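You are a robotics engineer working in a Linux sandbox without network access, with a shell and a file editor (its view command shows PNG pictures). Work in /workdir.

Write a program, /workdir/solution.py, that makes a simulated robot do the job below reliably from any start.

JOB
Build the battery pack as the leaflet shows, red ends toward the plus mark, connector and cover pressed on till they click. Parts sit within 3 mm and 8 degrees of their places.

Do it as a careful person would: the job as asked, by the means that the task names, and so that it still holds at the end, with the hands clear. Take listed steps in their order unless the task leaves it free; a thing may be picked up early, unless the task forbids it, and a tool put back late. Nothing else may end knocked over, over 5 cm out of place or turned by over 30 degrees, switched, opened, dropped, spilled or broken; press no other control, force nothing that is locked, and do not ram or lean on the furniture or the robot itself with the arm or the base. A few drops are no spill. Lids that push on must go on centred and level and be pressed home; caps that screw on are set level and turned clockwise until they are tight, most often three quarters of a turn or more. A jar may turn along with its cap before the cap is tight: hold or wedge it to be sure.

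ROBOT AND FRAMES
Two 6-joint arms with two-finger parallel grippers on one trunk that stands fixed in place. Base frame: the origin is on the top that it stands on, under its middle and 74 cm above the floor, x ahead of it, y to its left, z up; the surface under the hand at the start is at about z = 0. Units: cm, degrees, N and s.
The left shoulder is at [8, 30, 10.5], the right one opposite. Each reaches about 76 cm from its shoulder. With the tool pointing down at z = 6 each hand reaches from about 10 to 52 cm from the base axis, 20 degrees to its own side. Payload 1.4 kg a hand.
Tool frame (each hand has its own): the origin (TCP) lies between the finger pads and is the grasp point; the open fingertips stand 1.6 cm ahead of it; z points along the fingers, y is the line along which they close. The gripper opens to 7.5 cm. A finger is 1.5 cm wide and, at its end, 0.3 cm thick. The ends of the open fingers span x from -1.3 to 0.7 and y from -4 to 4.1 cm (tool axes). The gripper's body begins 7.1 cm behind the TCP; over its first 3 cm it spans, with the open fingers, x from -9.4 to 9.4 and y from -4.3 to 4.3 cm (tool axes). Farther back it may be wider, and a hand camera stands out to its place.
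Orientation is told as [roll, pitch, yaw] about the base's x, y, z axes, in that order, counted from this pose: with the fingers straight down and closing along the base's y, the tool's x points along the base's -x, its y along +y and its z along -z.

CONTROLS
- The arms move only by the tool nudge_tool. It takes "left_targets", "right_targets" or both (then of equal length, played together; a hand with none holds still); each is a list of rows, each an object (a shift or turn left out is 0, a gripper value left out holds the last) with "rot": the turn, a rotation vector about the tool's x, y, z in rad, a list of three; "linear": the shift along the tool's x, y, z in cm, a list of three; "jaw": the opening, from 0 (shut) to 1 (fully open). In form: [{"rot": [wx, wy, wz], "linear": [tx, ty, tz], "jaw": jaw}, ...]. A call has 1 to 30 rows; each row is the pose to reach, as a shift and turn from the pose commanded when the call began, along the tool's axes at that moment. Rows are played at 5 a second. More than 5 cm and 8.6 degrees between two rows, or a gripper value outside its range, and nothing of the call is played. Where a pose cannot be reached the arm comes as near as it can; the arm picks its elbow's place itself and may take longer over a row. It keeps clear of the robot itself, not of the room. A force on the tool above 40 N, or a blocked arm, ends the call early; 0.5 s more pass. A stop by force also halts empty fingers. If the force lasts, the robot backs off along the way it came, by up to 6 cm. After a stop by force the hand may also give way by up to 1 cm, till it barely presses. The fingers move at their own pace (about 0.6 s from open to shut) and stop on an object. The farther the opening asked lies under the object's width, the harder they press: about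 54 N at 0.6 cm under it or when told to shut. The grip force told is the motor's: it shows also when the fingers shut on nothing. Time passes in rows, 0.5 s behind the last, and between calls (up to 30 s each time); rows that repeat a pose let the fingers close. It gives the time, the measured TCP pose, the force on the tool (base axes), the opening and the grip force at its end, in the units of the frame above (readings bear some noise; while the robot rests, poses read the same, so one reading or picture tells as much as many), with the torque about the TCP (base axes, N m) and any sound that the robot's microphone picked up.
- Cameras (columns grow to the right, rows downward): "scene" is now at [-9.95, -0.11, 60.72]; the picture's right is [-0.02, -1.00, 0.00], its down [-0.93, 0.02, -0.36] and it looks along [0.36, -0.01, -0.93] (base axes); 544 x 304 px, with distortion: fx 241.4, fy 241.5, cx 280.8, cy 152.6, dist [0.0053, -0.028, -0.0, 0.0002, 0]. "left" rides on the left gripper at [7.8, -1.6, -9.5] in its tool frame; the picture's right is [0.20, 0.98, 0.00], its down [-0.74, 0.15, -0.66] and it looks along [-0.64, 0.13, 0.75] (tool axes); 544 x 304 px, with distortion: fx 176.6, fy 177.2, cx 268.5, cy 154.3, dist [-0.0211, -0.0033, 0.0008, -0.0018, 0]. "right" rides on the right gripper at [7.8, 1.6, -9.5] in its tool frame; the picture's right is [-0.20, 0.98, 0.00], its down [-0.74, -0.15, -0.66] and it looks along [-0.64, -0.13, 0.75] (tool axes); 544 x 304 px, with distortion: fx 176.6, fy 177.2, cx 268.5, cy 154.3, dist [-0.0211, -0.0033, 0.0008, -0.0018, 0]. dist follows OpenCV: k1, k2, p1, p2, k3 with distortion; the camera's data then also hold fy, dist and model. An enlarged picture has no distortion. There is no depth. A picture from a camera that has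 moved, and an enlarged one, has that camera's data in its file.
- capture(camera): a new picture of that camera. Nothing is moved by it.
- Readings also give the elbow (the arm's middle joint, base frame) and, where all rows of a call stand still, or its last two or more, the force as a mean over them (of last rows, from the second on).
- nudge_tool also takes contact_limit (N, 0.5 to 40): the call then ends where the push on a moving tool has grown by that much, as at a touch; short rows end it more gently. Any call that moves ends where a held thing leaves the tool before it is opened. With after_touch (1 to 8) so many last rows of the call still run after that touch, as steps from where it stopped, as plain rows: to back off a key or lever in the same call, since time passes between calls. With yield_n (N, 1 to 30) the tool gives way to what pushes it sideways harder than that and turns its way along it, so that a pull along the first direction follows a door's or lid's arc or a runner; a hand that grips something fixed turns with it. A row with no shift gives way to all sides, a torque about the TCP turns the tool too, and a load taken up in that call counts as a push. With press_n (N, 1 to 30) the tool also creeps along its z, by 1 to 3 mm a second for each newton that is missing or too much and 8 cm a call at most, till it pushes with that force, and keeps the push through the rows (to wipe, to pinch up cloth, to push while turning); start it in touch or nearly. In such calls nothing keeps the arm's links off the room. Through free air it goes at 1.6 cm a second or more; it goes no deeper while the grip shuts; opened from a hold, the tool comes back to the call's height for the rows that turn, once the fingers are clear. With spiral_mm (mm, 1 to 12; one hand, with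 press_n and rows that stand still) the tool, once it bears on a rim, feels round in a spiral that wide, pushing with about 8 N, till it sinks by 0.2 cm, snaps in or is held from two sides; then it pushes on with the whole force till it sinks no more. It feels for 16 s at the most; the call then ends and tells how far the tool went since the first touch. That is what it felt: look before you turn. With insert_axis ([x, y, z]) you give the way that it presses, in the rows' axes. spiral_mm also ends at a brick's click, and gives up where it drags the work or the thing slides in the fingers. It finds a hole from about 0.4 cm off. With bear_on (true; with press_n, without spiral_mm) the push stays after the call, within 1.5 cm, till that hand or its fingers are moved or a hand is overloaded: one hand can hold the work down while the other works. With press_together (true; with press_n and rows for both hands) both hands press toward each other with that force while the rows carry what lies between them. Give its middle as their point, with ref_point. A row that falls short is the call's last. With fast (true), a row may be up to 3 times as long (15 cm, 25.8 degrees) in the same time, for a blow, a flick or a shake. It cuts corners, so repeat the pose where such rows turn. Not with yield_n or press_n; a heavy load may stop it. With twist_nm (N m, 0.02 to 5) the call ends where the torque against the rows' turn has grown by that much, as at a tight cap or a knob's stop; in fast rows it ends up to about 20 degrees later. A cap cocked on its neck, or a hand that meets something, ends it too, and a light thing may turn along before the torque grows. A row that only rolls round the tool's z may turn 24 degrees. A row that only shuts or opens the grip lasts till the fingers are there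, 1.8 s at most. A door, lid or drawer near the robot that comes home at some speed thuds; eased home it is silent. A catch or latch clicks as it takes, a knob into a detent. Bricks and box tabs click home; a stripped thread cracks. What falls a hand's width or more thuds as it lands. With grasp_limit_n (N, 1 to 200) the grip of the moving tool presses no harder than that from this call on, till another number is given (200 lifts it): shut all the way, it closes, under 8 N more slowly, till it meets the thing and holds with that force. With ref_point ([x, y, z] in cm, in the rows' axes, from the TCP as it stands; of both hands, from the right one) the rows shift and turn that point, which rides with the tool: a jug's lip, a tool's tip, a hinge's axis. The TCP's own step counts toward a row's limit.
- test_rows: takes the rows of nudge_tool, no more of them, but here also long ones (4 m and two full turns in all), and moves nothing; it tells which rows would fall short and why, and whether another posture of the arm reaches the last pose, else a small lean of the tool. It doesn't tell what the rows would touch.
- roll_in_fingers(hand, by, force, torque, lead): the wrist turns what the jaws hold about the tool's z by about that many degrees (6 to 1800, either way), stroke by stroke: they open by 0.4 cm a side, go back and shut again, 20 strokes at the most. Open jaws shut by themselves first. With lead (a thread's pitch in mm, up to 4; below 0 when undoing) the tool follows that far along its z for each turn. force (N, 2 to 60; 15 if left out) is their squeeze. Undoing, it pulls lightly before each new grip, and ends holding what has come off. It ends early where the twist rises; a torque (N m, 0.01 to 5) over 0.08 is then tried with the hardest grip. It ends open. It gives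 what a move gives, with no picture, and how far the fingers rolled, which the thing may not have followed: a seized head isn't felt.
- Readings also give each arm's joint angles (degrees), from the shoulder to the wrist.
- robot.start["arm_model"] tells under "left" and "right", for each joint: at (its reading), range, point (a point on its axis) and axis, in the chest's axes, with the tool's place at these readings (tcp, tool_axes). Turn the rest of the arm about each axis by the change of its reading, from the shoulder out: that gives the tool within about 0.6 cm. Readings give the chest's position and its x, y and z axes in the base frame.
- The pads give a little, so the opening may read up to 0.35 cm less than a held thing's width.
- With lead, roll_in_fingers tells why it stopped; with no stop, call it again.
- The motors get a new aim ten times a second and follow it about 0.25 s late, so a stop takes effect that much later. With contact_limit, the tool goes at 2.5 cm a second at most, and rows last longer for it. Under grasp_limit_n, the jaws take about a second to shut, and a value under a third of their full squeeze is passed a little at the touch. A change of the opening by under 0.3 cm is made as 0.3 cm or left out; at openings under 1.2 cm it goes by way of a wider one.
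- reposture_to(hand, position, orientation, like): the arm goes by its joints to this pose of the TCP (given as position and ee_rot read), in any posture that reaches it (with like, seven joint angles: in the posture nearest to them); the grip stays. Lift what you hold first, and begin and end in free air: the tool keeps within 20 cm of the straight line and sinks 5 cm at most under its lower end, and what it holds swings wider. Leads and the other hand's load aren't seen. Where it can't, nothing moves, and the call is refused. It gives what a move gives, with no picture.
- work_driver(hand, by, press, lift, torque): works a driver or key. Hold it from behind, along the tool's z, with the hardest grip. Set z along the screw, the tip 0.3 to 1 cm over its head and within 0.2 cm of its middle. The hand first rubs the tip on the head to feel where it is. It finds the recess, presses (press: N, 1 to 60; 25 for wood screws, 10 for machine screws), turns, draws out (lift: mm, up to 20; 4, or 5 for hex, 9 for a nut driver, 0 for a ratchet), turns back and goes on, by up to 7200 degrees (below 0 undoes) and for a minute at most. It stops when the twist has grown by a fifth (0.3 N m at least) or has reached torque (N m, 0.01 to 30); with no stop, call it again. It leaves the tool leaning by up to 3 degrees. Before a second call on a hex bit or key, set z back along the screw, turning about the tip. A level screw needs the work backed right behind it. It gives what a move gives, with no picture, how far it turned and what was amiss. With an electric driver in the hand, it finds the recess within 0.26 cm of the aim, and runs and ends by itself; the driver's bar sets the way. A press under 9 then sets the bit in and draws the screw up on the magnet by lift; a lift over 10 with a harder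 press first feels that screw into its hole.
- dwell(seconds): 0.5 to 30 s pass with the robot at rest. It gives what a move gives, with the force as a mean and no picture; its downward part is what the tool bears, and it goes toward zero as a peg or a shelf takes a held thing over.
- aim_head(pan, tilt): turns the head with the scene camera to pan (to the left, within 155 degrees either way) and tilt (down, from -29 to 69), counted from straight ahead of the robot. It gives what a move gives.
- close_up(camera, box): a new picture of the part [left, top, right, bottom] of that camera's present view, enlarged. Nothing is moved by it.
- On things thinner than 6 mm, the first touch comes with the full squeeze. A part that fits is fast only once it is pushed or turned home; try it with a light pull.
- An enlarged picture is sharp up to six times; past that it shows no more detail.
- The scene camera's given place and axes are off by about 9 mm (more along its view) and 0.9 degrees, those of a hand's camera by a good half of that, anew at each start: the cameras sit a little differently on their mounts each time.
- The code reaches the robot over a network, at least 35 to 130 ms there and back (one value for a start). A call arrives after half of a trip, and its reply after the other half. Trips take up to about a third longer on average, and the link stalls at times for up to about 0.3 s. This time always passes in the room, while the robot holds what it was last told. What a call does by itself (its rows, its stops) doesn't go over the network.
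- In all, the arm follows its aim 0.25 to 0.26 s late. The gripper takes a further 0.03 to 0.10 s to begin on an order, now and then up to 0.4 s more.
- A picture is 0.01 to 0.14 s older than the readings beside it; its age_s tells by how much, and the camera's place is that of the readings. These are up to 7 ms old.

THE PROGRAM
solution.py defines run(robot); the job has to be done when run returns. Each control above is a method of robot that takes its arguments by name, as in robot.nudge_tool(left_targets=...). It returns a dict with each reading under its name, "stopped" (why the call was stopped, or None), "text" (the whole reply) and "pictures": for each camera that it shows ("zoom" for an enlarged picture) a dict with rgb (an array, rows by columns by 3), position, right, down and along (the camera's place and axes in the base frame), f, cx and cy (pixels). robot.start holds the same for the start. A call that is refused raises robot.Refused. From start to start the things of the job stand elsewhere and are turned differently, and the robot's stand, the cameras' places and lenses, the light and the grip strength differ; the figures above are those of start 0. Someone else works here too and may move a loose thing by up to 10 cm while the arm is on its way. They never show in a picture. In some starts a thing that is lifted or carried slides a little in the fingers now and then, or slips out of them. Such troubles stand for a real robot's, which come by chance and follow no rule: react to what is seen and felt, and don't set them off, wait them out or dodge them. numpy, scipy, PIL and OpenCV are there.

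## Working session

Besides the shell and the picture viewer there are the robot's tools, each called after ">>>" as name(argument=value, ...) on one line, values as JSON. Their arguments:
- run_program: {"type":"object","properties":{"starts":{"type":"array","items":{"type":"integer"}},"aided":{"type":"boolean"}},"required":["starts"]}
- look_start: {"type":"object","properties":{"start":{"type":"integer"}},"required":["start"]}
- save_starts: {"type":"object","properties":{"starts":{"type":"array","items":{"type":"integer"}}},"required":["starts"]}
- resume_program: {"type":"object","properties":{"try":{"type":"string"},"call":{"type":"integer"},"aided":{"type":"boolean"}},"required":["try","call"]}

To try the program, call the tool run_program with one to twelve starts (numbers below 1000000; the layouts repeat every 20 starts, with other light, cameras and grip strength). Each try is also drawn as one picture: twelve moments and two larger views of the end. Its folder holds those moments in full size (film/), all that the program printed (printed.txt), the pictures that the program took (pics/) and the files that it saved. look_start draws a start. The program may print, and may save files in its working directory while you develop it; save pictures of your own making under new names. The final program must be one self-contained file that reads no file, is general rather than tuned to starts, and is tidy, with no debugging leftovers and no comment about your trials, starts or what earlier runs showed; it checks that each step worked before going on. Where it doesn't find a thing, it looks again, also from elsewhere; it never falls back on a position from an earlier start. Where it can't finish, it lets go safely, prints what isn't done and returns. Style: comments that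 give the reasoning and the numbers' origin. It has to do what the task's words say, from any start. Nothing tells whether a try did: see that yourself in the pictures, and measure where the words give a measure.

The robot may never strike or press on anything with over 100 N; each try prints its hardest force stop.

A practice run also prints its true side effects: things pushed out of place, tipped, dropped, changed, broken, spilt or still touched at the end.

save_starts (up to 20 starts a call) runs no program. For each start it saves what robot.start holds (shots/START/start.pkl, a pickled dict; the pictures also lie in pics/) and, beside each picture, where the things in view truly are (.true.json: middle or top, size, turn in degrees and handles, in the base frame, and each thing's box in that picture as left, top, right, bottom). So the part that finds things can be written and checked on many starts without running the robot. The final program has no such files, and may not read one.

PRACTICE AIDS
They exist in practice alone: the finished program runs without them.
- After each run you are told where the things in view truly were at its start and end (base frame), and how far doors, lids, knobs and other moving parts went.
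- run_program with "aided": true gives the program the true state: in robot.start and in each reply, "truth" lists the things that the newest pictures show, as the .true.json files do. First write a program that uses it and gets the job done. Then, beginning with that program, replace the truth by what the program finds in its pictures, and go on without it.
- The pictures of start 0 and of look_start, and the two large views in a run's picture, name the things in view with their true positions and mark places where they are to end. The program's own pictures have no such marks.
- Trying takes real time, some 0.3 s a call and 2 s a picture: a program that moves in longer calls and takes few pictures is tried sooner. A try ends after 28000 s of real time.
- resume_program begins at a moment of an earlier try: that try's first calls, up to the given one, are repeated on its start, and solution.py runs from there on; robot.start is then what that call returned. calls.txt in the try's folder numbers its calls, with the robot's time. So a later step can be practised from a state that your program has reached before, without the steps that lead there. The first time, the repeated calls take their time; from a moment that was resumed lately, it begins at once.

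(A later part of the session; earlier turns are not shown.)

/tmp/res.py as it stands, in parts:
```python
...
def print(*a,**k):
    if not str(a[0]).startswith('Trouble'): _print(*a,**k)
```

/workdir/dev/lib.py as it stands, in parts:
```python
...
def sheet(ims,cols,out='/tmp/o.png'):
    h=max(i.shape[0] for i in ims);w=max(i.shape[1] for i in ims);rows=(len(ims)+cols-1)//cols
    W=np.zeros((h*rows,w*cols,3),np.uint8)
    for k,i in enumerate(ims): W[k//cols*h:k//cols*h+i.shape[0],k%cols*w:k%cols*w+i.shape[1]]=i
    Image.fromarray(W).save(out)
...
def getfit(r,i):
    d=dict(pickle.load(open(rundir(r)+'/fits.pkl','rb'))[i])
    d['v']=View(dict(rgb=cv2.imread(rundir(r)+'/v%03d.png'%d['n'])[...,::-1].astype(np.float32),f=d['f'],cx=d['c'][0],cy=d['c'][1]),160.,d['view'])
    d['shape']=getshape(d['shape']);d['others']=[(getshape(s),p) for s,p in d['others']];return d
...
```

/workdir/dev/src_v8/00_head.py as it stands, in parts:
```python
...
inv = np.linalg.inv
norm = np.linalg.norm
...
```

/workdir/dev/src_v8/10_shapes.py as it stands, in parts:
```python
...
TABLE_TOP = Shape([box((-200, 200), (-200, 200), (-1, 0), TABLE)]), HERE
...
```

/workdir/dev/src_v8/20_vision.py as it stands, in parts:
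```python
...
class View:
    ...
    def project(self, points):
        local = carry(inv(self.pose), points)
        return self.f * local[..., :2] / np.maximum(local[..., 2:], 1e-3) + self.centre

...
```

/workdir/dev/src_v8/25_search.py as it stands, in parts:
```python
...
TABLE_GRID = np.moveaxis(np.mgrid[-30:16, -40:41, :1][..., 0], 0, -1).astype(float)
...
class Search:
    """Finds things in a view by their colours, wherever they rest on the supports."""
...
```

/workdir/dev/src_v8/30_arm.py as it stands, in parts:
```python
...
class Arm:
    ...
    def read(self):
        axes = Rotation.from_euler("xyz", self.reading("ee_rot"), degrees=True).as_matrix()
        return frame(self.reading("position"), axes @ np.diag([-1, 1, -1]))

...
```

```bash
cd /workdir && cat dev/src/40_job.py
```

```text
# ------------------------------------------------------------------------------- parts

SAFE = 4.6          # what travels stays this high; the pack reaches to 3.3
AMPLE = 2.2         # opened so much wider than a part, the fingers clear the lugs that hold it
TROUBLES = 20       # so many, and the job is given up
# Where a part is tried, along and across its seat; the lead-ins catch 0.12 to each side.
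TAPS = [(0, 0), (0, 0), (-.14, 0), (.14, 0), (0, .16), (0, -.16), (-.28, 0), (.28, 0),
        (-.14, .16), (.14, -.16), (-.14, -.16), (.14, .16)]
# A small sinking circle helps a part down the lead-ins; the soft arm follows only part of it.
WIGGLE = [(.4 * np.cos(a) * (i < 8), .4 * np.sin(a) * (i < 8), -.06 * i)
          for i, a in enumerate(np.arange(9) * np.pi / 4)]
HALF_TURN, TOPPLE, BACK = turn(180 * Z), turn(90 * X), frame(-7 * Z)


class Kind:
    """A sort of part: how to know it, hold it and set it in.

    depth: how far the fingertips reach down its sides. slides: places for them along it,
    toward the camera, the best first. entry: the height that its foot has to clear.
    proud: felt to stay higher than this over its seat, it has caught on a wall.
    room: how much wider than the part the fingers may open at the seat. catch: how high
    its catch, if it has one, holds it over its seat till it is pressed.
    """

    def __init__(self, name, shape, key, depth, slides, entry, proud, room=.8, catch=0, keyed=False):
        self.name, self.shape, self.key, self.entry, self.proud = name, shape, key, entry, proud
        self.release, self.catch = shape.size[1] + room, catch
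        self.turns = np.array([HERE] if keyed else [HERE, HALF_TURN])
        self.width, self.halo = shape.size[1], Shape([centred(shape.size + .4, WHITE)])
        holds = [(yaw, slide, .5 * rank) for yaw in (0, 180) for rank, slide in enumerate(slides)]
        if shape.size[0] < 5:       # a short part can be shifted about by its ends, too
            holds += [(90, 0, 1), (-90, 0, 1)]
        grasps, costs = [], []
        for (yaw, slide, cost), lean in itertools.product(holds, (0, 8, -8, 16, -16, 25, -25, 34, -34)):
            # Leaning about the closing line gains reach; the tip's lower corner keeps its depth.
            height = shape.high[2] - depth + np.ptp(TIP_X) / 2 * abs(np.sin(np.radians(lean)))
            grasps.append(turn(yaw * Z) @ frame((slide, 0, height), np.diag([1, -1, -1]))
                          @ turn(lean * Y) @ frame(-TIP_MIDDLE))
            costs.append(cost + (lean / 14) ** 2)
        self.grasps, self.costs = np.array(grasps), np.array(costs)
        self.endwise = np.abs(self.grasps[:, 0, 1]) > .5
        self.upright, self.forms = self, [self]
        if shape.size[2] > 2 * self.width:
            # A thin part topples when it falls. Flat, it is a kind of its own, and is held by
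            # an end to leave room for the other hand.
            end = shape.size[0] / 2 - .6
            flat = Kind(name, shape.posed(TOPPLE), key, self.width - .05, (end, -end), entry, proud)
            flat.upright = self
            self.forms.append(flat)

    def span(self, grasp):
        """The part's size between the fingers."""
        return np.abs(grasp[:3, 1]) @ self.shape.size

    def opening(self, grasp, wider=AMPLE):
        return min(self.span(grasp) + wider, WIDE)

    def raised(self, poses, height=SAFE):
        """The poses with the part's foot at a height."""
        foot = carry(poses, self.shape.box)[..., 2].min(-1)
        return shifted(poses, np.maximum(height - foot, 0)[..., None] * Z)


class Part:
    def __init__(self, kind, pose):
        self.kind, self.pose = kind, pose
        self.home = pose            # where it last stood free


BOARD = Kind("board", board_shape(), GREEN, .72, (0, 2.4, -2.4, 4.5, -4.5), RIM, .35)
PLATES = {name: Kind(f"{name} plate", plate_shape(colour), colour, .72, (0, .6, -.6), RIM, .35)
          for name, colour in (("blue", BLUE), ("white", WHITE), ("red", RED))}
CELL = Kind("cell", cell_shape(), TEAL, 1.22, (0, .8, -.8), FLOOR + 1.8, .85, room=.35, keyed=True)
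CONNECTOR = Kind("connector", connector_shape(), YELLOW, .7, (0, .5, -.5), SOCKET_RIM, .3, catch=.15)
COVER = Kind("cover", cover_shape(), RED, .85, (1, 2.5, 4, 6), FLOOR + 1.8, .6, catch=.15, keyed=True)

# The leaflet's steps, each with its parts and their seats. The plus mark is at -y.
TO_PLUS = turn(-90 * Z)
STEPS = [
    [Part(BOARD, frame((BOARD_X, 0, FLOOR + .9)) @ TO_PLUS)],
    [Part(PLATES[name], frame((-.365, PLATE_PITCH * place, FLOOR + .9)))
     for name, place in (("blue", 1.5), ("white", .5), ("white", -.5), ("red", -1.5))],
    [Part(CELL, frame((RIB_X + CHANNEL_PITCH * x, PLATE_PITCH * y, FLOOR + .9)) @ TO_PLUS)
     for x in (.5, -.5) for y in (1, 0, -1)],
    [Part(CONNECTOR, frame((0, SOCKET_Y, FLOOR + .8)))],
    [Part(COVER, frame((0, 0, RIM + .6)) @ TO_PLUS)],
]


def things(parts):
    return [(part.kind.shape, part.pose) for part in parts]


def clearance(group, points, far=3.):
    """The least room between a set of points (or each of several sets) and a group of things."""
    return np.min([shape.clearance(pose, points, far).min(-1) for shape, pose in group], 0)


def surest(fits):
    return max(fits, key=lambda fit: fit.quality)


def around(shape, pose, margin):
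    return carry(pose, shape.box + margin * np.sign(shape.box))


# --------------------------------------------------------------------------------- job

class Job:
    def __init__(self, robot):
        self.rig = Rig(robot)
        self.open = [seat for step in STEPS for seat in step]
        self.loose, self.built = [], []
        self.unchecked = None       # seat, arm and hand pose of a part just set in
        self.pads, self.leaflets = [], []
        self.clearings = None       # the bare table round each point of TABLE_GRID
        self.busy = None
        self.head_mount = None      # from the head camera's read pose to its true one
        self.failures = []          # arms and hand poses that have gone wrong
        self.stray = None           # a part that may lie anyhow near its pose
        self.phantoms = []          # parts that a close look didn't find where they seemed to be

    def others(self, *but):
        """Everything on the table that is known."""
        return [(JIG, HERE), *self.pads, *things(p for p in self.loose + self.built if p not in but)]

    @property
    def tall(self):
        return [*self.leaflets, (ROBOT, self.rig.base)]

    # -- looking

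    def find_jig(self, view):
        """Fixes the frame on the jig, and learns the head camera's mount from it."""
        search, told = Search(view, [TABLE_TOP]), view.pose
        search.hide([arm.limbs for arm in self.rig.arms])
        found = search.find(JIG, JIG_BLUE, lambda p: norm(p, axis=1) < 75)
        if not found or found[0][1] < .6:
            raise Trouble("the jig isn't to be seen")
        fit = Fit(JIG, found[0][0], [view], [], (.7, .7, 1, .03, .03, 1.5), reaches=(14, 6, 2.5))
        # The camera's own place is the less sure one: the jig stands on the table.
        sight = fit.pose[:3, 3] - view.eye
        self.rig.base = inv(shifted(fit.pose, -sight * fit.pose[2, 3] / sight[2]))
        view.pose = inv(fit.pose) @ told
        self.head_mount = inv(self.rig.base @ told) @ view.pose
        self.pads, self.leaflets = list(search.pads()), list(search.leaflets())

    def survey(self):
        """Looks over the table with the head's camera."""
        self.park()
        self.rig.call("aim_head", pan=0, tilt=60)
        view = self.rig.look("scene", zoom=2.85)
        if self.head_mount is None:
            self.find_jig(view)
        else:
            view.pose = view.pose @ self.head_mount
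        self.loose = []
        self.clearings = self.collect(view, [arm.limbs for arm in self.rig.arms]).clearings(TABLE_GRID)

    def fit_loose(self, kind, guess, view, others, doubt=1):
        """Fits a part that rests on its foot; the long cover may lie aslant on a mat's edge."""
        spread = (.3, .3, .3, .03, 1.5, 2) if kind is COVER else (.2, .2, .003, .03, .2, 3)
        reach = max(doubt * view.f / norm(guess[:3, 3] - view.eye) / 2, 5)
        return Fit(kind.shape, guess, [view], others, np.multiply(spread, (doubt, doubt, 1, 1, 1, 1)),
                   guess, (reach, max(reach / 3, 4), 2.5))

    def fit_along(self, kind, pose, view, others, doubt=1):
        """Shade can hide a white plate's end, and the board's chips can be taken for each
        other; so these are tried farther along their length, too."""
        slides = (0, 1, -1, 2, -2) if kind.key in (WHITE, GREEN) else (0,)
        return surest(self.fit_loose(kind, guess, view, others, doubt)
                      for guess in pose @ frame(np.outer(slides, X)))

    def identify(self, search, kind, region, others):
        """Fits of a kind in a view, the surest first. Their merit is the share of colour
        times the share of edges that fit."""
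        found = []
        for pose, share in search.find(kind.shape, kind.key, region)[:9]:
            fit = self.fit_along(kind, pose, search.view, others)
            found.append((share * fit.quality, fit))
        note("   identify", kind.name, [(round(float(m), 2), *p.pose[:2, 3].round(1).tolist()) for m, p in found])
        return sorted(found, key=lambda f: -f[0])

    def collect(self, view, hidden):
        """Adds the parts that are still wanted and that a view shows."""
        search = Search(view, [TABLE_TOP, *self.pads])
        search.hide([*hidden, (JIG, HERE), *self.tall, *things(self.built)])
        # Large parts first: their red and white is then not taken for a plate's.
        for kind in (COVER, CELL, BOARD, CONNECTOR, *PLATES.values()):
            search.hide([(p.kind.halo, p.pose) for p in self.loose])
            count = sum(seat.kind is kind for seat in self.open) - len(self.known(kind))
            if count > 0:
                found = self.identify(search, kind, self.near_work, self.others())
                self.loose += [Part(kind, fit.pose) for merit, fit in found
                               if self.credible(kind, fit.pose, merit)][:count]
        return search

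    def credible(self, kind, pose, merit):
        """Even in shade a part shows half its colour and half its edges. More is asked where
        a close look has found nothing before, and nothing can stand inside the jig."""
        doubts = sum(p.kind is kind and norm(between(p.pose, pose)[:3]) < 3 for p in self.phantoms)
        outside = JIG.clearance(HERE, carry(pose, kind.shape.box)).min() > -.3
        return outside and merit > .24 + .1 * doubts

    def look_round(self, arm):
        self.collect(arm.look(zoom=1.9), [arm.fingers, self.rig.partner(arm).limbs])

    def known(self, kind):
        return [part for part in self.loose if part.kind is kind]

    def taken(self, kind, pose, but=None):
        """Whether another part of the kind is known to be at a pose."""
        return any(part.kind is kind and norm(between(part.pose, pose)[:3]) < 1.3
                   for part in self.loose + self.built if part is not but)

    def comb(self, kind):
        """Looks for a part with the hands' cameras, from all round each arm's foot."""
        for arm, swing in itertools.product(self.rig.arms, (130, 90, 50, 10, -30)):
            self.park(but=arm)
            self.swing(arm, np.r_[swing, DRAWN_IN[1], 0])
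            self.look_round(arm)
            if self.known(kind):
                return
        missed = [part for part in self.phantoms if part.kind is kind]
        raise Trouble(f"no {kind.name} is to be seen", *missed[-1:])

    def near_work(self, points):
        """Where parts may lie: round the jig, but not on a leaflet, which pictures them too."""
        free = clearance(self.tall, points[:, None] + 5 * Z) > 0
        return free & (norm(points, axis=1) < 46) & (carry(inv(self.rig.base), points)[:, 0] > -8)

    def calibrate(self, arm):
        """Finds where the hand's camera sits, from the fingers in its picture."""
        for gap, spread, reaches in ((7., (.4, .4, .3, .5, .5, .5), (40, 16, 6, 3)),
                                     (1.5, (.1, .1, .05, .1, .1, .1), (8, 3))):
            arm.set_gap(gap)
            shape, hand = arm.fingers
            view = arm.look(carry(hand, np.array(list(itertools.product(
                (-3, 1.5), (-gap / 2 - 2, gap / 2 + 2), (-3, 2.5))))), 2.3)
            fit = Fit(shape, hand, [view], self.others(), spread, frame(hand[:3, 3]), reaches)
            # Where the camera sits unusually far off, one fit gets only part of the way.
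            again = Fit(shape, fit.pose, [view], self.others(), spread, reaches=reaches)
            fit = again if again.quality > fit.quality + .2 else fit
            if fit.quality < .3:
                raise Trouble("the fingers aren't to be made out")
            arm.mount = inv(fit.pose) @ view.pose

    def anchor(self, arm, view):
        """Corrects a hand camera's view by the jig in it; gives the hand's true pose."""
        shape, sway, others = JIG, np.repeat((.3, 1), 3), self.others()[1:]
        if self.open[0].kind is COVER:
            # The cover's edges look like the case's, and the strip left to see tells little.
            shape, sway, others = BED, .4 * sway, [(CASE, HERE), *others]

        def fitted(doubt, reaches):
            hand = view.pose @ inv(arm.mount)
            held = [(arm.load.kind.shape, hand @ arm.grip)] if arm.load else []
            return Fit(shape, HERE, [view], [(arm.fingers[0], hand), *held, *others],
                       doubt * sway, frame(hand[:3, 3]), reaches)

        fit = fitted(1, (16, 6, 3))
        if fit.quality < .55:       # the case's many parallel edges can be taken for each other
            fit = surest([fit, fitted(2, (32, 12, 6, 3))])
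        view.pose = inv(fit.pose) @ view.pose
        fit = fitted(.2, (2.5,))
        view.pose = inv(fit.pose) @ view.pose
        if fit.quality < .25:
            raise Trouble("the jig isn't to be made out")
        return view.pose @ inv(arm.mount)

    def sight_jig(self, arm, view):
        arm.learn(self.anchor(arm, view))

    def touch_jig(self, arm):
        """Pictures tell the fingers' distance from the camera to 3 mm only. A look while
        they stand on the case's floor tells it better."""
        poses = np.array([seat.pose for seat in STEPS[2]])
        cost = self.efforts(arm, CELL, CELL.grasps, poses, []) + CELL.costs
        place, grasp = np.unravel_index(cost.argmin(), cost.shape)
        hand = poses[place] @ CELL.grasps[grasp]
        self.travel(arm, shifted(hand, 3 * Z), 0)
        self.sight_jig(arm, self.look_at_tips(arm))
        arm.trim(shifted(hand, .8 * Z), .1)
        arm.shift(-2.4 * Z, longest=(.4, 8))
        view = self.look_at_tips(arm)
        hand = self.anchor(arm, view)
        tip = min(carry(hand, hand_points(0)[0]), key=lambda point: point[2])
        ray = tip - view.eye
< truncated lines 291-703 >
...e
        self.work_in(arm, pose)
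        arm.set_gap(part.kind.release)
        part.pose, arm.load = pose, None
        self.built.append(part)
        self.unchecked = seat, arm, pose @ grasp

    def check(self, seat, arm, hand):
        """Makes sure of the part that was set in last. If it doesn't sit, it is taken out."""
        part, kind = self.built[-1], seat.kind
        # A picture tells heights poorly, so touch has the last word; but not on the connector,
        # whose middle rises too little when one end rides on the socket's low rim.
        seated = (self.looks_seated(arm, part, hand)
                  or kind is not CONNECTOR and self.feels_seated(part))
        if seated and (not kind.catch or self.press_home(part)):
            self.open.remove(seat)
            self.unchecked = None
            return
        self.unchecked, self.stray = None, self.built.pop()
        if looker := self.locate(part):
            self.fetch(looker, part)
        raise Trouble(f"the {kind.name} doesn't sit in its seat")

    def set_down(self, arm, pose):
        """Stands the held part on the table and lets it go."""
        part = arm.load
        self.travel(arm, part.kind.raised(pose) @ inv(arm.grip))
        arm.trim(shifted(pose, .7 * Z) @ inv(arm.grip), .2)
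        arm.shift(-1.6 * Z, longest=(.25, 8))
        arm.relax()
        arm.set_gap(part.kind.opening(inv(arm.grip)))
        part.pose, arm.load = pose, None
        self.loose.append(part)
        self.rise(arm)

    def free_hands(self):
        """Gets the hands up and empty, whatever has gone wrong."""
        for arm in self.rig.arms:
            self.rise(arm, 8)       # over the arms' feet, too
            if not (part := arm.load):
                continue
            places = np.array([*self.clear_places(part), part.home])
            cost = self.efforts(arm, part.kind, inv(arm.grip)[None], places, self.others())
            if part.kind is COVER and np.isinf(cost.min()):     # it has no room but on the pack
                self.place(arm, self.open[0], self.open[0].pose, inv(arm.grip))
                self.rise(arm)
            else:
                cost[-1] = 10       # its old place is the second choice
                self.set_down(arm, places[cost.argmin()])

    # -- getting back what has fallen

    def look_twice(self, part):
        """An arm, and its searches of two views of a part's place, from 4.5 cm to either side.
        Where the place is hard to reach they are taken from nearer the jig's front."""
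        place, ways = part.pose, np.array(list(itertools.product(range(0, 180, 30), (0, 5, 10))))
        spots = (*place[:2, 3], SAFE + 1.2) + ways[:, 1:] * unit((-10, 0, 0) - place[:3, 3] * (1, 1, 0))
        yaws = np.degrees(np.arctan2(place[1, 0], place[0, 0])) + ways[:, :1]
        pairs = (frame(spots) @ turn(yaws * Z))[:, None] @ frame(np.outer((-4.5, 4.5), Y))
        cost = np.array([self.efforts(arm, CELL, CELL.grasps, np.vstack(pairs), [], WIDE)
                         .reshape(len(pairs), 2, -1).sum(1) + CELL.costs + (arm is not self.busy)
                         + 3 * np.sin(np.radians(ways[:, :1])) + ways[:, 1:] for arm in self.rig.arms])
        a, pair, grasp = np.unravel_index(cost.argmin(), cost.shape)
        arm, searches = self.rig.arms[a], []
        for hand in pairs[pair] @ CELL.grasps[grasp]:
            self.failures.append((arm, hand))
            self.travel(arm, hand, WIDE)
            self.failures.pop()
            view = arm.look(zoom=1.9)
            # The jig makes the view more exact, unless the cover hides an unknown part of it.
            if JIG.clearance(HERE, place[None, :3, 3], 9) < 6 and part.kind is not COVER:
                self.sight_jig(arm, view)
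            searches.append(Search(view, []))
            searches[-1].hide([arm.fingers, *self.tall, *[(p.kind.halo, p.pose) for p in self.loose]])
        return arm, searches

    def may_rest(self, kind, pose):
        """Whether a part could lie so: the right way up for its kind, on something and in nothing."""
        def gap(*but):
            others = [TABLE_TOP, *self.others(*but)]
            skins = np.vstack([carry(at, shape.skin[0]) for shape, at in others])
            return min(clearance(others, carry(pose, kind.shape.skin[0])),
                       clearance([(kind.shape, pose)], skins))

        inside = self.built if kind is COVER else []        # the cover is hollow
        return pose[2, 2] > .6 and gap() < .7 and gap(*inside) > -.55 and not self.taken(kind, pose)

    def guesses(self, part, first, second):
        """Kinds and rough poses for a stray part: in a seat, or within 13 cm of where it was
        lost, on the table, the jig, the case or the cells."""
        def near(points):
            return norm((points - part.pose[:3, 3])[..., :2], axis=-1) < 13

        yield from ((seat.kind, seat.pose) for seat in self.open
                    if seat.kind is part.kind.upright and near(seat.pose[:3, 3]))
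        for kind, level in itertools.product(part.kind.upright.forms, (.01, FLOOR, RIM, FLOOR + 1.8)):
            first.supports = [(Shape([centred((400, 400, level), TABLE)]), frame(level / 2 * Z))]
            found = [pose for pose, _ in first.find(kind.shape, kind.key, near)]
            for pose in [pose for pose in found if not self.taken(kind, pose)][:2]:
                pose = first.climb(kind.shape, kind.key, pose, second)[-1]
                if kind is CELL:        # it is round, so any side may count as its top
                    pose = pose @ turn(np.degrees(np.arctan2(-pose[2, 1], pose[2, 2])) * X)
                yield from ((kind, pose), (kind, pose @ HALF_TURN))

    def locate(self, part):
        """Finds how a stray part lies; gives the arm that has seen it, if any."""
        self.loose = [other for other in self.loose if other is not part]
        for _ in range(2):
            arm, searches = self.look_twice(part)
            found = [(0, None, None)]
            for kind, guess in self.guesses(part, *searches):
                fit = Fit(kind.shape, guess, [search.view for search in searches], self.others(),
                          (.2, .15, .2, .1 if kind is CELL else 5, 2, 2), guess)
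                if self.may_rest(kind, fit.pose):
                    shares = [s.score(kind.shape, kind.key, fit.pose[None])[1] for s in searches]
                    found.append((np.mean(shares) * fit.quality, kind, fit.pose))
            note("   located", [(round(float(m), 2), f is f.upright, *p[:3, 3].round(1).tolist()) for m, f, p in sorted(found[1:], key=lambda f: -f[0])[:4]])
            merit, kind, pose = max(found, key=lambda f: f[0])
            if merit < .2:
                self.phantoms.append(part)
                return None
            before, part.kind, part.pose = part.pose, kind, pose
            if norm(between(before, pose)[:2]) < 4:     # else it is looked at from nearer
                break
        return arm

    def fetch(self, looker, part):
        """Takes a part up however it lies, and turns it upright. It may lie among other things,
        so the fingers open only a little wider than it is."""
        kind, wider = part.kind, (1.2, .5)
        cost = np.array([[self.efforts(arm, kind, kind.grasps, part.pose[None], self.others(), w)[0]
                          + kind.costs + 2 * (arm is not looker) - w for w in wider]
                         for arm in self.rig.arms])
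        if np.isinf(cost.min()):
            raise Trouble(f"no grasp reaches the {kind.name}")
        a, w, g = np.unravel_index(cost.argmin(), cost.shape)
        arm, grasp = self.rig.arms[a], kind.grasps[g]
        note("   fetch", arm.side, wider[w], grasp[:3, 3], grasp[:3, 2], cost.min().round(1), part.pose[:3, 3], part.pose[:3, 2])
        self.failures.append((arm, part.pose @ grasp))
        over = kind.shape.high[2] - carry(grasp, TIP * Z)[2] + .7
        hover = part.pose @ frame(over * Z)
        self.travel(arm, kind.raised(hover) @ grasp, kind.opening(grasp, wider[w]))
        arm.trim(hover @ grasp, .07)
        # A flat part has to be taken right at the ground, so the fingers go on till they bear.
        arm.shift(-(over + .5 * (kind is not kind.upright)) * part.pose[:3, 2], longest=(.4, 8))
        arm.relax()
        self.take_hold(arm, part)
        self.rise(arm)
        self.sight_load(arm, self.look_at_tips(arm, kind), first=True)
        if kind is not kind.upright:
            self.hand_over(arm)
        self.stray = None

    def meeting(self, giver, taker):
        """Where two hands can both hold a toppled part, each leaning by 45 degrees to its own
        side: the pose of the part as an upright one, and both grasps on it."""
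        kind = giver.load.kind.upright
        poses = np.array([self.rig.base @ frame((x, 0, z)) @ turn(yaw * Z) @ turn(roll * X)
                          for x, z, yaw, roll in itertools.product(
                              (24, 32), (12, 17), range(0, 360, 30), (-45, 45))])

        def costs(arm, grasps):
            return sum(self.efforts(arm, kind, grasps @ step, poses, []) for step in (HERE, BACK))

        taking, plans = costs(taker, kind.grasps) + kind.costs, []
        for held in inv(giver.grip @ giver.load.kind.turns @ TOPPLE):
            cost = taking + costs(giver, held[None])
            for g, grasp in enumerate(kind.grasps):
                fingers, body = (carry(grasp, points) for points in hand_points(kind.opening(grasp)))
                cost[:, g] += (12 * max(.8 - giver.fingers[0].clearance(held, fingers).min(), 0)
                               + max(6 - cdist(body, carry(held, hand_points(0)[1])).min(), 0))
            p, g = np.unravel_index(cost.argmin(), cost.shape)
            plans.append((cost.min(), poses[p], held, kind.grasps[g]))
        cost, *plan = min(plans, key=lambda plan: plan[0])
        note("   hand over", cost.round(1), (inv(self.rig.base) @ plan[0])[:3, 3], plan[0][:3, 0], plan[1][:3, 3], plan[1][:3, 0], plan[2][:3, 3], plan[2][:3, 0])
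        if cost > 15:
            raise Trouble(f"the hands can't pass the {kind.name} between them")
        return plan

    def hand_over(self, giver):
        """Stands a toppled part up by passing it to the other hand, at right angles to the first."""
        taker = self.rig.partner(giver)
        lying, (pose, held, grasp) = giver.load, self.meeting(giver, taker)
        part, views = Part(lying.kind.upright, pose), []
        # Each hand comes and goes along its own fingers.
        self.travel(giver, pose @ held @ BACK)
        self.swing(taker, taker.solve((pose @ grasp @ BACK)[None])[1][0], part.kind.opening(grasp))
        try:
            giver.trim(pose @ held, .2)
            for aside in (-2.5, 2.5):
                taker.trim(pose @ grasp @ frame((0, aside, -3.5)), .5)
                views.append(taker.look(around(part.kind.shape, pose, 1.5), 2.))
            fit = Fit(part.kind.shape, giver.hand @ inv(held), views, [giver.fingers, *self.others()],
                      np.repeat((.4, 3), 3), reaches=(28, 10, 4, 2.5))
            if fit.quality < .3:
                raise Trouble(f"the {part.kind.name} isn't to be made out in the other hand")
            part.pose, part.home = fit.pose, lying.home
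            for short in (2, 0):
                taker.trim(fit.pose @ grasp @ frame(-short * Z), .1)
            self.take_hold(taker, part)
            giver.load = None
            giver.set_gap(giver.gap + 1.2)
        finally:
            for arm in sorted((giver, taker), key=lambda arm: arm.load is not None):
                arm.play([arm.commanded @ BACK])

    def retrieve(self):
        """Sees to a stray part. It may have fallen into a seat, or stand well where it is."""
        part = self.stray
        if arm := self.locate(part):
            kind, corners = part.kind, carry(part.pose, part.kind.shape.box)
            seats = [(seat, pose) for seat in self.open for pose in seat.pose @ kind.turns
                     if seat.kind is kind
                     and np.all(np.abs(between(pose, part.pose)) < (.35, .35, .45, 8, 8, 8))]
            if seats:
                seat, part.pose = seats[0]
                self.built.append(part)
                self.unchecked = seat, *self.handiest(part)
            # A thin part's roll is hard to tell from above, and the pads right up to 30 degrees.
            elif (kind is not kind.upright or np.any(np.abs(part.pose[2, :2]) > (.14, .5))
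                  or corners[:, 2].min() > .9 or JIG.clearance(HERE, corners).min() < 1):
                self.fetch(arm, part)
        self.stray = None

    # -- the whole job

    def advance(self):
        """Brings one more part to its seat, or nearer to it."""
        seats = next(seats for step in STEPS if (seats := [seat for seat in step if seat in self.open]))
        kind = seats[0].kind
        if not self.known(kind):
            self.comb(kind)
        # A hand pose counts as a failure till it has proved good, so another is tried next.
        for _ in range(3):
            arm, part, grasp, seat, pose = self.plan(seats)
            self.failures.append((arm, part.pose @ grasp))
            self.pick(arm, part, grasp)
            if arm.load:
                break
        else:
            raise Trouble(f"the {kind.name} keeps turning up elsewhere")
        self.failures[-1] = arm, pose @ grasp
        if seat:
            self.place(arm, seat, pose, grasp)
        else:
            self.set_down(arm, pose)
        self.failures.pop()

    def build(self):
        """After any trouble the hands are freed and the table is looked over anew."""
        for _ in range(TROUBLES):
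            try:
                self.free_hands()
                if self.stray:
                    self.retrieve()
                    self.free_hands()
                self.survey()
                for arm in self.rig.arms:
                    if not arm.met_jig:
                        self.meet_jig(arm)
                while self.open:
                    if not self.unchecked:
                        self.advance()
                    if self.unchecked:
                        self.check(*self.unchecked)
                return
            except self.rig.mishaps as mishap:
                note("TROUBLE", mishap)
                print(f"Trouble: {mishap}.")
                self.stray = getattr(mishap, "stray", None) or self.stray

    def withdraw(self):
        """Lets go of what is still held and takes the hands clear."""
        for _ in range(3):
            with contextlib.suppress(*self.rig.mishaps):
                self.free_hands()
                self.park()
                return
        print("Not done: the hands aren't clear.")


def run(robot):
    job = Job(robot)
    try:
        job.build()
    finally:
        job.withdraw()
    if job.open:
        print("Not done:", ", ".join(seat.kind.name for seat in job.open))
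    else:
        print("The pack is built.")
```

View /workdir/runs/062_start7060/v015.png

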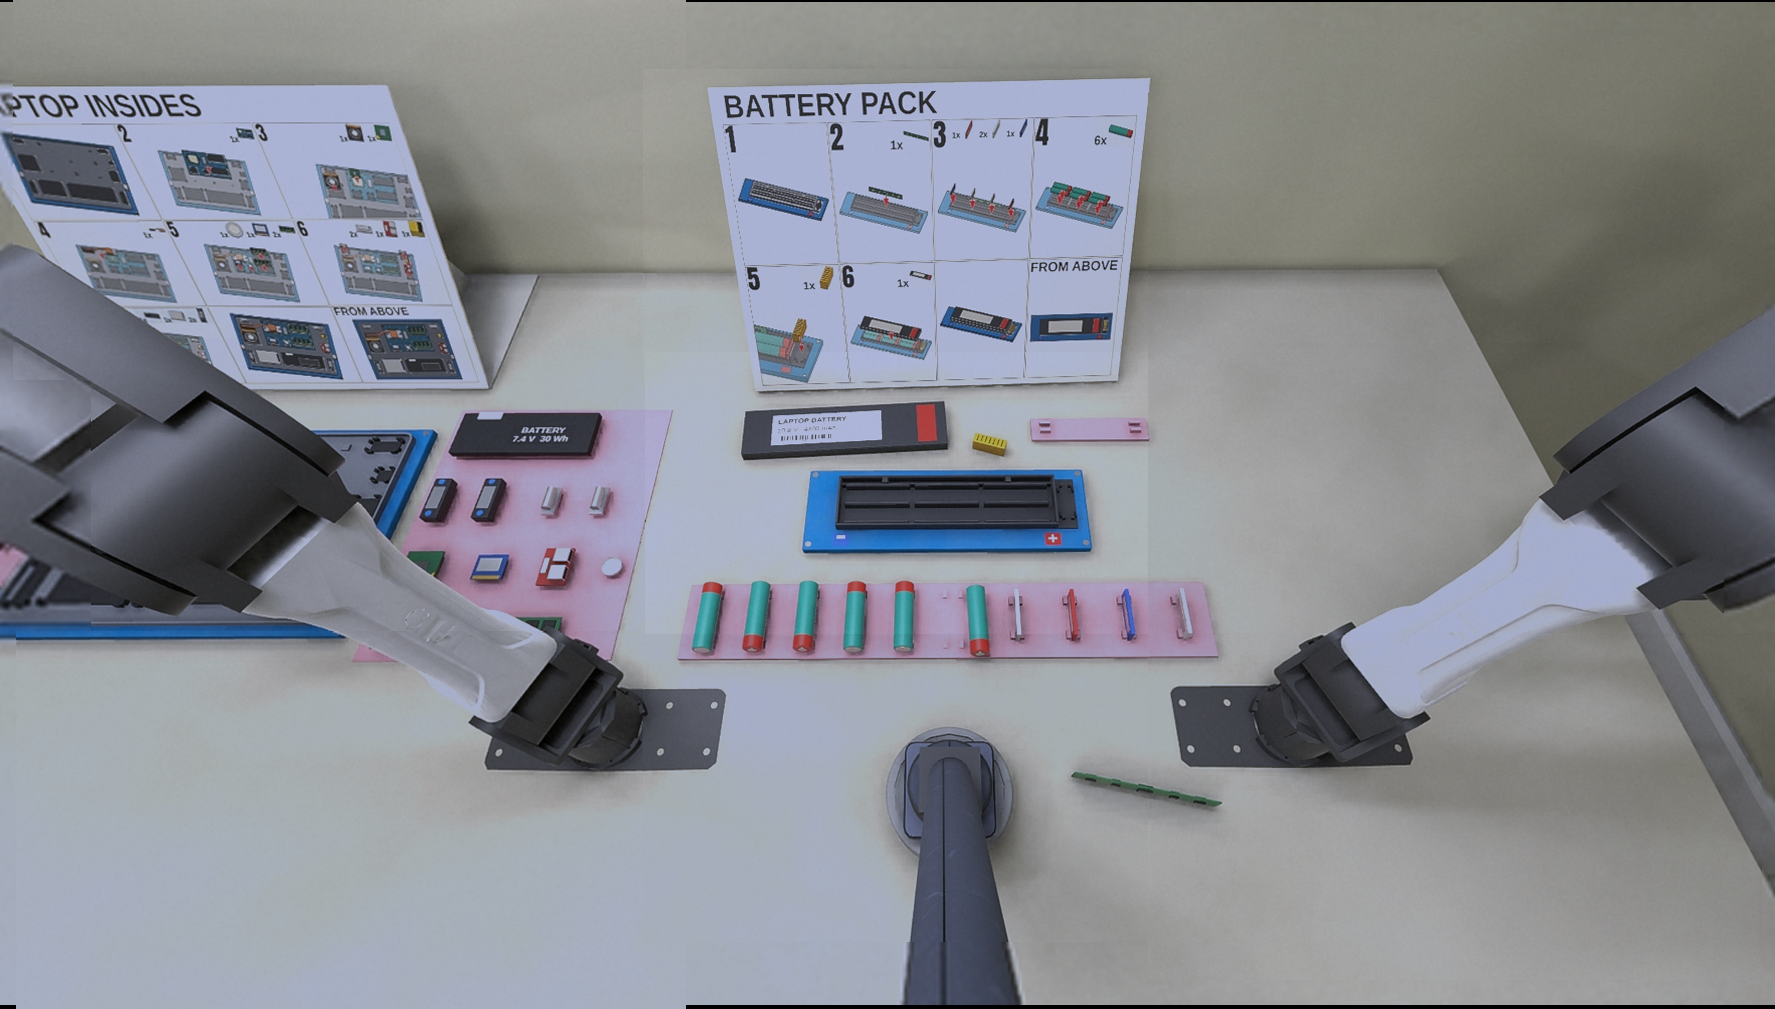

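```bash
cd /workdir && sed -n 288,330p dev/src/40_job.py && cat dev/hooks.py && cat dev/src/20_vision.py | head -120
```

```text
        hand = self.anchor(arm, view)
        tip = min(carry(hand, hand_points(0)[0]), key=lambda point: point[2])
        ray = tip - view.eye
        note("   touch", round(tip[2] - FLOOR, 2))
        if abs(tip[2] - FLOOR) < .6:
            arm.move_origin(ray / ray[2] * (FLOOR - tip[2]) @ hand[:3, :3])
        arm.relax()
        self.rise(arm)

    def meet_jig(self, arm):
        """An arm's first looks at the jig, from three postures, teach it its errors."""
        stands = np.array([frame((x, y, 10)) @ turn(yaw * Z) @ turn((180 + lean) * Y)
                           for x, y, yaw, lean in itertools.product(
                               (-12, -4, 0), (-9, 0, 9), range(-90, 91, 30), (0, -15, -30))])
        cameras = stands @ arm.mount
        cost = np.array([angle(c[:3, 2], -c[:3, 3]) for c in cameras]) / 10
        # The black fingers are measured at the first stand, clear of the black case and cover.
        eyes, tips = cameras[:, None, :3, 3], carry(stands, np.array([(0, 0, TIP), (-3, 0, -2)]))
        ground = eyes + (tips - eyes) * eyes[..., 2:] / (eyes - tips)[..., 2:]
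        dark = [(JIG, HERE), *things(p for p in self.loose if p.kind is COVER)]
        shaded = clearance(dark, ground) < 4
        for first in (True, False, False):
            _, joints, room = arm.solve(stands)
            best = np.argmin(cost + 100 * (room < 6) + 20 * first * shaded)
            self.travel(arm, stands[best])
            if first:
                self.calibrate(arm)
                view = arm.look()
                found = Search(view, [TABLE_TOP]).find(JIG, JIG_BLUE, lambda p: norm(p, axis=1) < 20)
                if not found:
                    raise Trouble("the hand's camera doesn't see the jig")
                view = arm.rig.look(arm.side, inv(found[0][0]) @ view.pose, around(JIG, HERE, 1), 1.8)
                view.pose = inv(Fit(JIG, HERE, [view], [], (.4, .4, .6, 3, 3, 2),
                                    reaches=(24, 10, 4)).pose) @ view.pose
            else:
                view = arm.look(around(JIG, HERE, 0), 1.8)
            self.sight_jig(arm, view)
            cost += 6 * np.exp(-(norm(joints - joints[best], axis=1) / 50) ** 2)
        self.touch_jig(arm)
        arm.met_jig = True

    def sight_part(self, arm, part, view):
        """Finds a loose part's pose anew in a view of the hand's camera: by its colours, and


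# ======== dev hooks
import pickle, sys, time, traceback
np.set_printoptions(precision=2, suppress=True, linewidth=200)
_LOG=open('notes.txt','w'); _FITS=[]; _N=[0]; _T0=time.time(); _CALLS=[]
def note(*a): print('[%d]'%_N[0],*a,file=_LOG,flush=True)
def _name(shape):
    for k in (BOARD,CELL,CONNECTOR,COVER,*PLATES.values()):
        if k.shape is shape: return k.name
        if k.forms[-1].shape is shape: return 'lying '+k.name
    return 'jig' if shape is JIG or shape is BED else 'fingers'
def _tag(shape): return _name(shape) if _name(shape)!='fingers' else shape.solids
_call=Rig.call
def _c(self,name,**k):
    r=_call(self,name,**k); _N[0]+=1
    _CALLS.append((name,k,{**{a:b for a,b in r.items() if a!='pictures'},'est':[(_name(a.load.kind.shape),a.hand,a.grip) for a in getattr(self,'arms',[]) if a.load],'base':self.base[:3,3]}))
    if name not in('close_up','test_rows'):
        odd=[l for l in r['text'].split('\n') if not re.match(r'(stops so far|clock|left_|right_|chest|head pan|(left|right) joints allow)',l)]
        if odd: note('   !',name,' | '.join(odd)[:420])
    return r
Rig.call=_c
_vi=View.__init__
def _v(self,*a): _vi(self,*a); self.n=_N[0]
View.__init__=_v
_sv0=Fit.solve
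def _s(self,lever,*a,**k):
    self.count=len(lever);_sv0(self,lever,*a,**k)
Fit.solve=_s;Fit.count=0
_init=Fit.__init__; _VIEWS={}
def _i(self,shape,guess,views,others,spread,*a,**k):
    _init(self,shape,guess,views,others,spread,*a,**k)
    for v in views[::-1]:
      if not hasattr(v,'saved'):
        v.saved=1; cv2.imwrite('v%03d.png'%v.n,np.clip(v.image[...,::-1]*160,0,255).astype(np.uint8))
    _FITS.append(dict(more=[(w.n,w.f,w.centre,w.pose.copy()) for w in views[1:]],n=v.n,f=v.f,c=v.centre,view=v.pose.copy(),shape=_tag(shape),guess=guess,pose=self.pose,spread=spread,a=a,k=k,q=self.quality,
        others=[(_tag(s),p) for s,p in others],by=sys._getframe(1).f_code.co_name))
    if (self.spread[0]>.07 or _FITS[-1]['by']!='fitted') and _FITS[-1]['by'] not in('<genexpr>','fit_loose','sight_load'): note('   fit%d %s %s q%.2f n%d'%(len(_FITS)-1,_FITS[-1]['by'],_name(shape),self.quality,self.count),self.step)
Fit.__init__=_i
def _wrap(cls,name,after=None):
    f=getattr(cls,name)
    def g(self,*a,**k):
        if not after: note(name,*[getattr(x,'side',None) or x.kind.name for x in a if isinstance(x,(Arm,Part))],'t=%d'%(time.time()-_T0))
        r=f(self,*a,**k)
        if after: after(self,r,*a)
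        return r
    setattr(cls,name,g)
for _n in('meet_jig','pick','place','comb','set_down','retrieve','hand_over'): _wrap(Job,_n)
_wrap(Job,'survey',lambda s,r,*a:note('survey base',s.rig.base[:3,3],len(s.pads),len(s.leaflets),[(p.kind.name,*p.pose[:2,3].round(1).tolist()) for p in s.loose]))
_wrap(Job,'plan',lambda s,r,*a:note('plan',r[0].side,r[1].kind.name,r[1].pose[:3,3],'grasp',r[2][:3,3],r[2][:3,2],'seat' if r[3] else 'detour seat',r[4][:3,3]))
_wrap(Arm,'set_gap',lambda s,r,g,*a:note('   gap',round(g,2),'->',s.gap,s.reading('grasp_force')))
_KINDS={k.name:k for k in (BOARD,CELL,CONNECTOR,COVER,*PLATES.values())}; _SEATS=[s for st in STEPS for s in st]; _STATES={}; _RESUME=None
_ARM=('met_jig','commanded','mount','stiffness','evidence','last_joints','last_rest')
_plan=Job.plan
def _p(self,*a,**k):
    if not any(a.load for a in self.rig.arms):
        import copy
        _STATES[_N[0]]=copy.deepcopy(dict(arms=[{k:getattr(a,k) for k in _ARM} for a in self.rig.arms],base=self.rig.base,readings={k:v for k,v in self.rig.readings.items() if k!='pictures'},
          loose=[(p.kind.name,p.pose) for p in self.loose],built=[(p.kind.name,p.pose) for p in self.built],open=[_SEATS.index(s) for s in self.open],
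          pads=[(s.solids[0].corners,p) for s,p in self.pads],leaflets=[(s.solids[0].corners,p) for s,p in self.leaflets],busy=self.busy and self.busy.side,head_mount=self.head_mount,clearings=self.clearings))
    return _plan(self,*a,**k)
Job.plan=_p
_jinit=Job.__init__
def _ji(self,robot):
    if not _RESUME:
        _STATES['start']=robot.start;return _jinit(self,robot)
    S=pickle.load(open('/workdir/runs/%s/states.pkl'%_RESUME[0],'rb'));s=S[_RESUME[1]];_STATES['start']=S['start'];_N[0]=_RESUME[1];_CALLS.extend([('x',{},{})]*_N[0])
    class R:
        start=S['start']
        def __getattr__(_,n): return getattr(robot,n)
    _jinit(self,R());r=self.rig;r.readings.update(s['readings']);r.base=s['base']
    for a,d in zip(r.arms,s['arms']): a.__dict__.update({'met_jig':True,**d})
    self.loose,self.built=([Part(_KINDS[n],p) for n,p in s[k]] for k in('loose','built'));self.open=[_SEATS[i] for i in s['open']]
    self.pads=[(Shape([Solid(c,PINK)]),p) for c,p in s['pads']];self.leaflets=[(Shape([Solid(c,WHITE)]),p) for c,p in s['leaflets']]
    self.head_mount=s['head_mount'];self.clearings=s.get('clearings');self.busy={a.side:a for a in r.arms}.get(s['busy'])
Job.__init__=_ji
_survey=Job.survey
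def _sv(self):
    if _RESUME and not hasattr(self,'resumed'): self.resumed=True;return
    _survey(self)
Job.survey=_sv
_ALWAYS_FEEL=False
_ls=Job.looks_seated
def _l(self,arm,part,hand):
    r=_ls(self,arm,part,hand)
    return r and not (_ALWAYS_FEEL and not part.kind.catch)
Job.looks_seated=_l
_run=run
def run(robot):
    try: _run(robot)
    except Exception as e:
        note(traceback.format_exc()); print(repr(e))
    finally:
        note('end t=%d'%(time.time()-_T0)); pickle.dump(_CALLS,open('calls.pkl','wb')); pickle.dump(_STATES,open('states.pkl','wb')); pickle.dump([{**d,'shape':d['shape'] if isinstance(d['shape'],str) else [(s.corners,s.colour,s.radius) for s in d['shape']],'others':[(s if isinstance(s,str) else [(x.corners,x.colour,x.radius) for x in s],p) for s,p in d['others']]} for d in _FITS],open('fits.pkl','wb'))

# ------------------------------------------------------------------- fitting to pictures

def camera_pose(picture):
    """The pose of a camera in the base frame, as the robot reads it."""
    axes = np.array([picture[k] for k in ("right", "down", "along")]).T
    return frame(picture["position"], Rotation.from_matrix(axes).as_matrix())


def chroma(colour):
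    """Red-green and yellow-blue content, whatever the brightness."""
    r, g, b = np.moveaxis(colour, -1, 0)
    return np.stack([r - g, (r + g) / 2 - b], -1) / ((r + g + b)[..., None] / 3 + .08)


def contrast(step):
    """A colour step with its brightness counted down: shadows change that the most."""
    return step - .5 * step.mean(-1, keepdims=True)


def table_colour(picture):
    """The table fills most of any wide picture, so the commonest bright colour is its own."""
    pixels = picture["rgb"][::3, ::3].reshape(-1, 3).astype(float)
    pixels = pixels[pixels.sum(1) > np.percentile(pixels.sum(1), 40)]
    colour, tints = np.median(pixels, 0), chroma(pixels / 255)
    for width in (.15, .08, .04, .04):
        colour = np.median(pixels[norm(tints - chroma(colour / 255), axis=1) < width], 0)
    return colour


def lens(picture):
    return np.array([[picture["f"], 0, picture["cx"]], [0, picture["f"], picture["cy"]], [0, 0, 1]])


def stitched(tiles):
    """Enlarged pictures joined into one. Each has its own exposure, so each is made as
    bright as those before it where they overlap."""
    f = max(tile["f"] for tile in tiles)
    corners = np.array([inv(lens(tile)) @ (u, v, 1) for tile in tiles
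                        for u, v in ((0, 0), np.subtract(tile["rgb"].shape[1::-1], 1))])[:, :2] * f
    cx, cy = -corners.min(0)
    size = tuple(np.ptp(corners, axis=0).astype(int) + 1)
    joined = {"f": f, "cx": cx, "cy": cy, "rgb": np.zeros((*size[::-1], 3), np.float32)}
    for tile in tiles:
        warp, rgb = (lens(joined) @ inv(lens(tile)))[:2], tile["rgb"].astype(np.float32)
        inside = cv2.warpAffine(np.ones(rgb.shape[:2]), warp, size, flags=cv2.INTER_NEAREST) > 0
        new = cv2.warpAffine(rgb, warp, size, flags=cv2.INTER_CUBIC, borderMode=cv2.BORDER_REPLICATE)
        new, old = new[inside], joined["rgb"][inside]
        fair = (np.maximum(new, old).max(1) < 250) & (np.minimum(new, old).max(1) > 10)
        joined["rgb"][inside] = new * (old[fair].sum() + 1) / (new[fair].sum() + 1)
    return joined


class View:
    """One picture without distortion, its colours divided by the table's."""

    def __init__(self, picture, white, pose):
        self.f, self.centre = picture["f"], np.array([picture["cx"], picture["cy"]])
        self.image = (picture["rgb"] / white).astype(np.float32)
        self.size = np.array(self.image.shape[1::-1])
        self.pose = pose

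    @property
    def eye(self):
        return self.pose[:3, 3]

    def rays(self, pixels):
        local = np.concatenate([(pixels - self.centre) / self.f, np.ones_like(pixels[..., :1])], -1)
        return unit(local) @ self.pose[:3, :3].T

    def project(self, points):
        local = carry(inv(self.pose), points)
        return self.f * local[..., :2] / np.maximum(local[..., 2:], 1e-3) + self.centre

    def shows(self, pixels, margin=2):
        return ((pixels > margin) & (pixels < self.size - 1 - margin)).all(-1)

    def sample(self, pixels, blur=.7):
        image = cv2.GaussianBlur(self.image, (0, 0), blur)
        pixels = pixels.astype(np.float32)
        return cv2.remap(image, pixels[..., 0], pixels[..., 1], cv2.INTER_LINEAR,
                         borderMode=cv2.BORDER_REPLICATE)


def cast_all(things, eye, rays):
    """Distance and colour at which rays first meet any of the (shape, pose) pairs."""
    depth, colour = np.full(len(rays), np.inf), np.ones((len(rays), 3))
    for shape, pose in things:
        d, c, normal = shape.cast(pose, eye, rays)
        colour[d < depth] = lit(c, normal)[d < depth]
        depth = np.minimum(depth, d)
    return depth, colour


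def outline(shape, pose, view, others, spacing):
    """Points on the edges that the view should show.

    Gives the points, the edge's normal in the picture, the colours expected before and
    behind the edge along that normal, and whether it is a crease between two seen faces.
    """
    eye = view.eye
    ends, normals = carry(pose, shape.edges[:, :2]), shape.edges[:, 2:] @ pose[:3, :3].T
    facing = np.einsum("eki,ei->ek", normals, unit(eye - ends.mean(1)))
    order = np.argsort(-facing, axis=1)
    normals = np.take_along_axis(normals, order[..., None], 1)
    crease = facing.min(1) > 0
    smooth = shape.edge_plain | (np.sum(normals[:, 0] * normals[:, 1], 1) > .9)
    wanted = (facing.max(1) > 0) & ~(crease & smooth)
    along = ends[:, 1] - ends[:, 0]
    sight = ends.mean(1) - eye
    pixels = view.f * norm(np.cross(along, unit(sight)), axis=1) / norm(sight, axis=1)
    count = np.where(wanted & (pixels > 1.5), np.clip(np.round(pixels / spacing), 1, 200), 0)
    count = count.astype(int)
    e = np.repeat(np.arange(len(count)), count)
    share = (np.arange(len(e)) - np.repeat(np.cumsum(count) - count, count) + .5) / count[e]
    points = ends[e, 0] + along[e] * share[:, None]
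    seen = view.shows(view.project(points))
    e, points = e[seen], points[seen]
    front, back, along, crease = normals[e, 0], normals[e, 1], unit(along[e]), crease[e]
    # 'out' leads across the line of sight, away from the face that is turned to the camera.
```

```bash
cd /workdir && cat > /tmp/l1.py <<'E'
exec(open('/workdir/dev/lib.py').read())
d=getfit('062_start7060',0);v=d['v'];print(d['n'],d['pose'][:3,3],v.eye)
v.pose=inv(d['pose'])@v.pose
s=Search(v,[TABLE_TOP])
tint = cv2.GaussianBlur(s.tint, (0, 0), 1.5)
behind = s.view.project(TABLE_GRID[TABLE_GRID[:, 0, 0] > 0]).astype(np.float32)
table = cv2.remap(tint, behind, None, cv2.INTER_NEAREST)
m=np.median(table[norm(table, axis=2) < .08], 0);print(m)
tint-=m
paper = (np.abs(tint[..., 0]) < .1) & (tint[..., 1] < -.028) & (s.bright > .85)
a=np.clip(-tint[...,1]*8+.3,0,1);b=np.clip(s.bright-.5,0,1)
ims=[cv2.resize((np.dstack([x]*3)*255).astype(np.uint8),None,fx=.45,fy=.45,interpolation=cv2.INTER_AREA) for x in (paper*1.,a,b)]
sheet(ims,2)
E
python3 /tmp/l1.py
```

```text
15 [27.396 -0.46  -1.269] [-8.7  -0.01 61.74]
[-0.004 -0.019]
```

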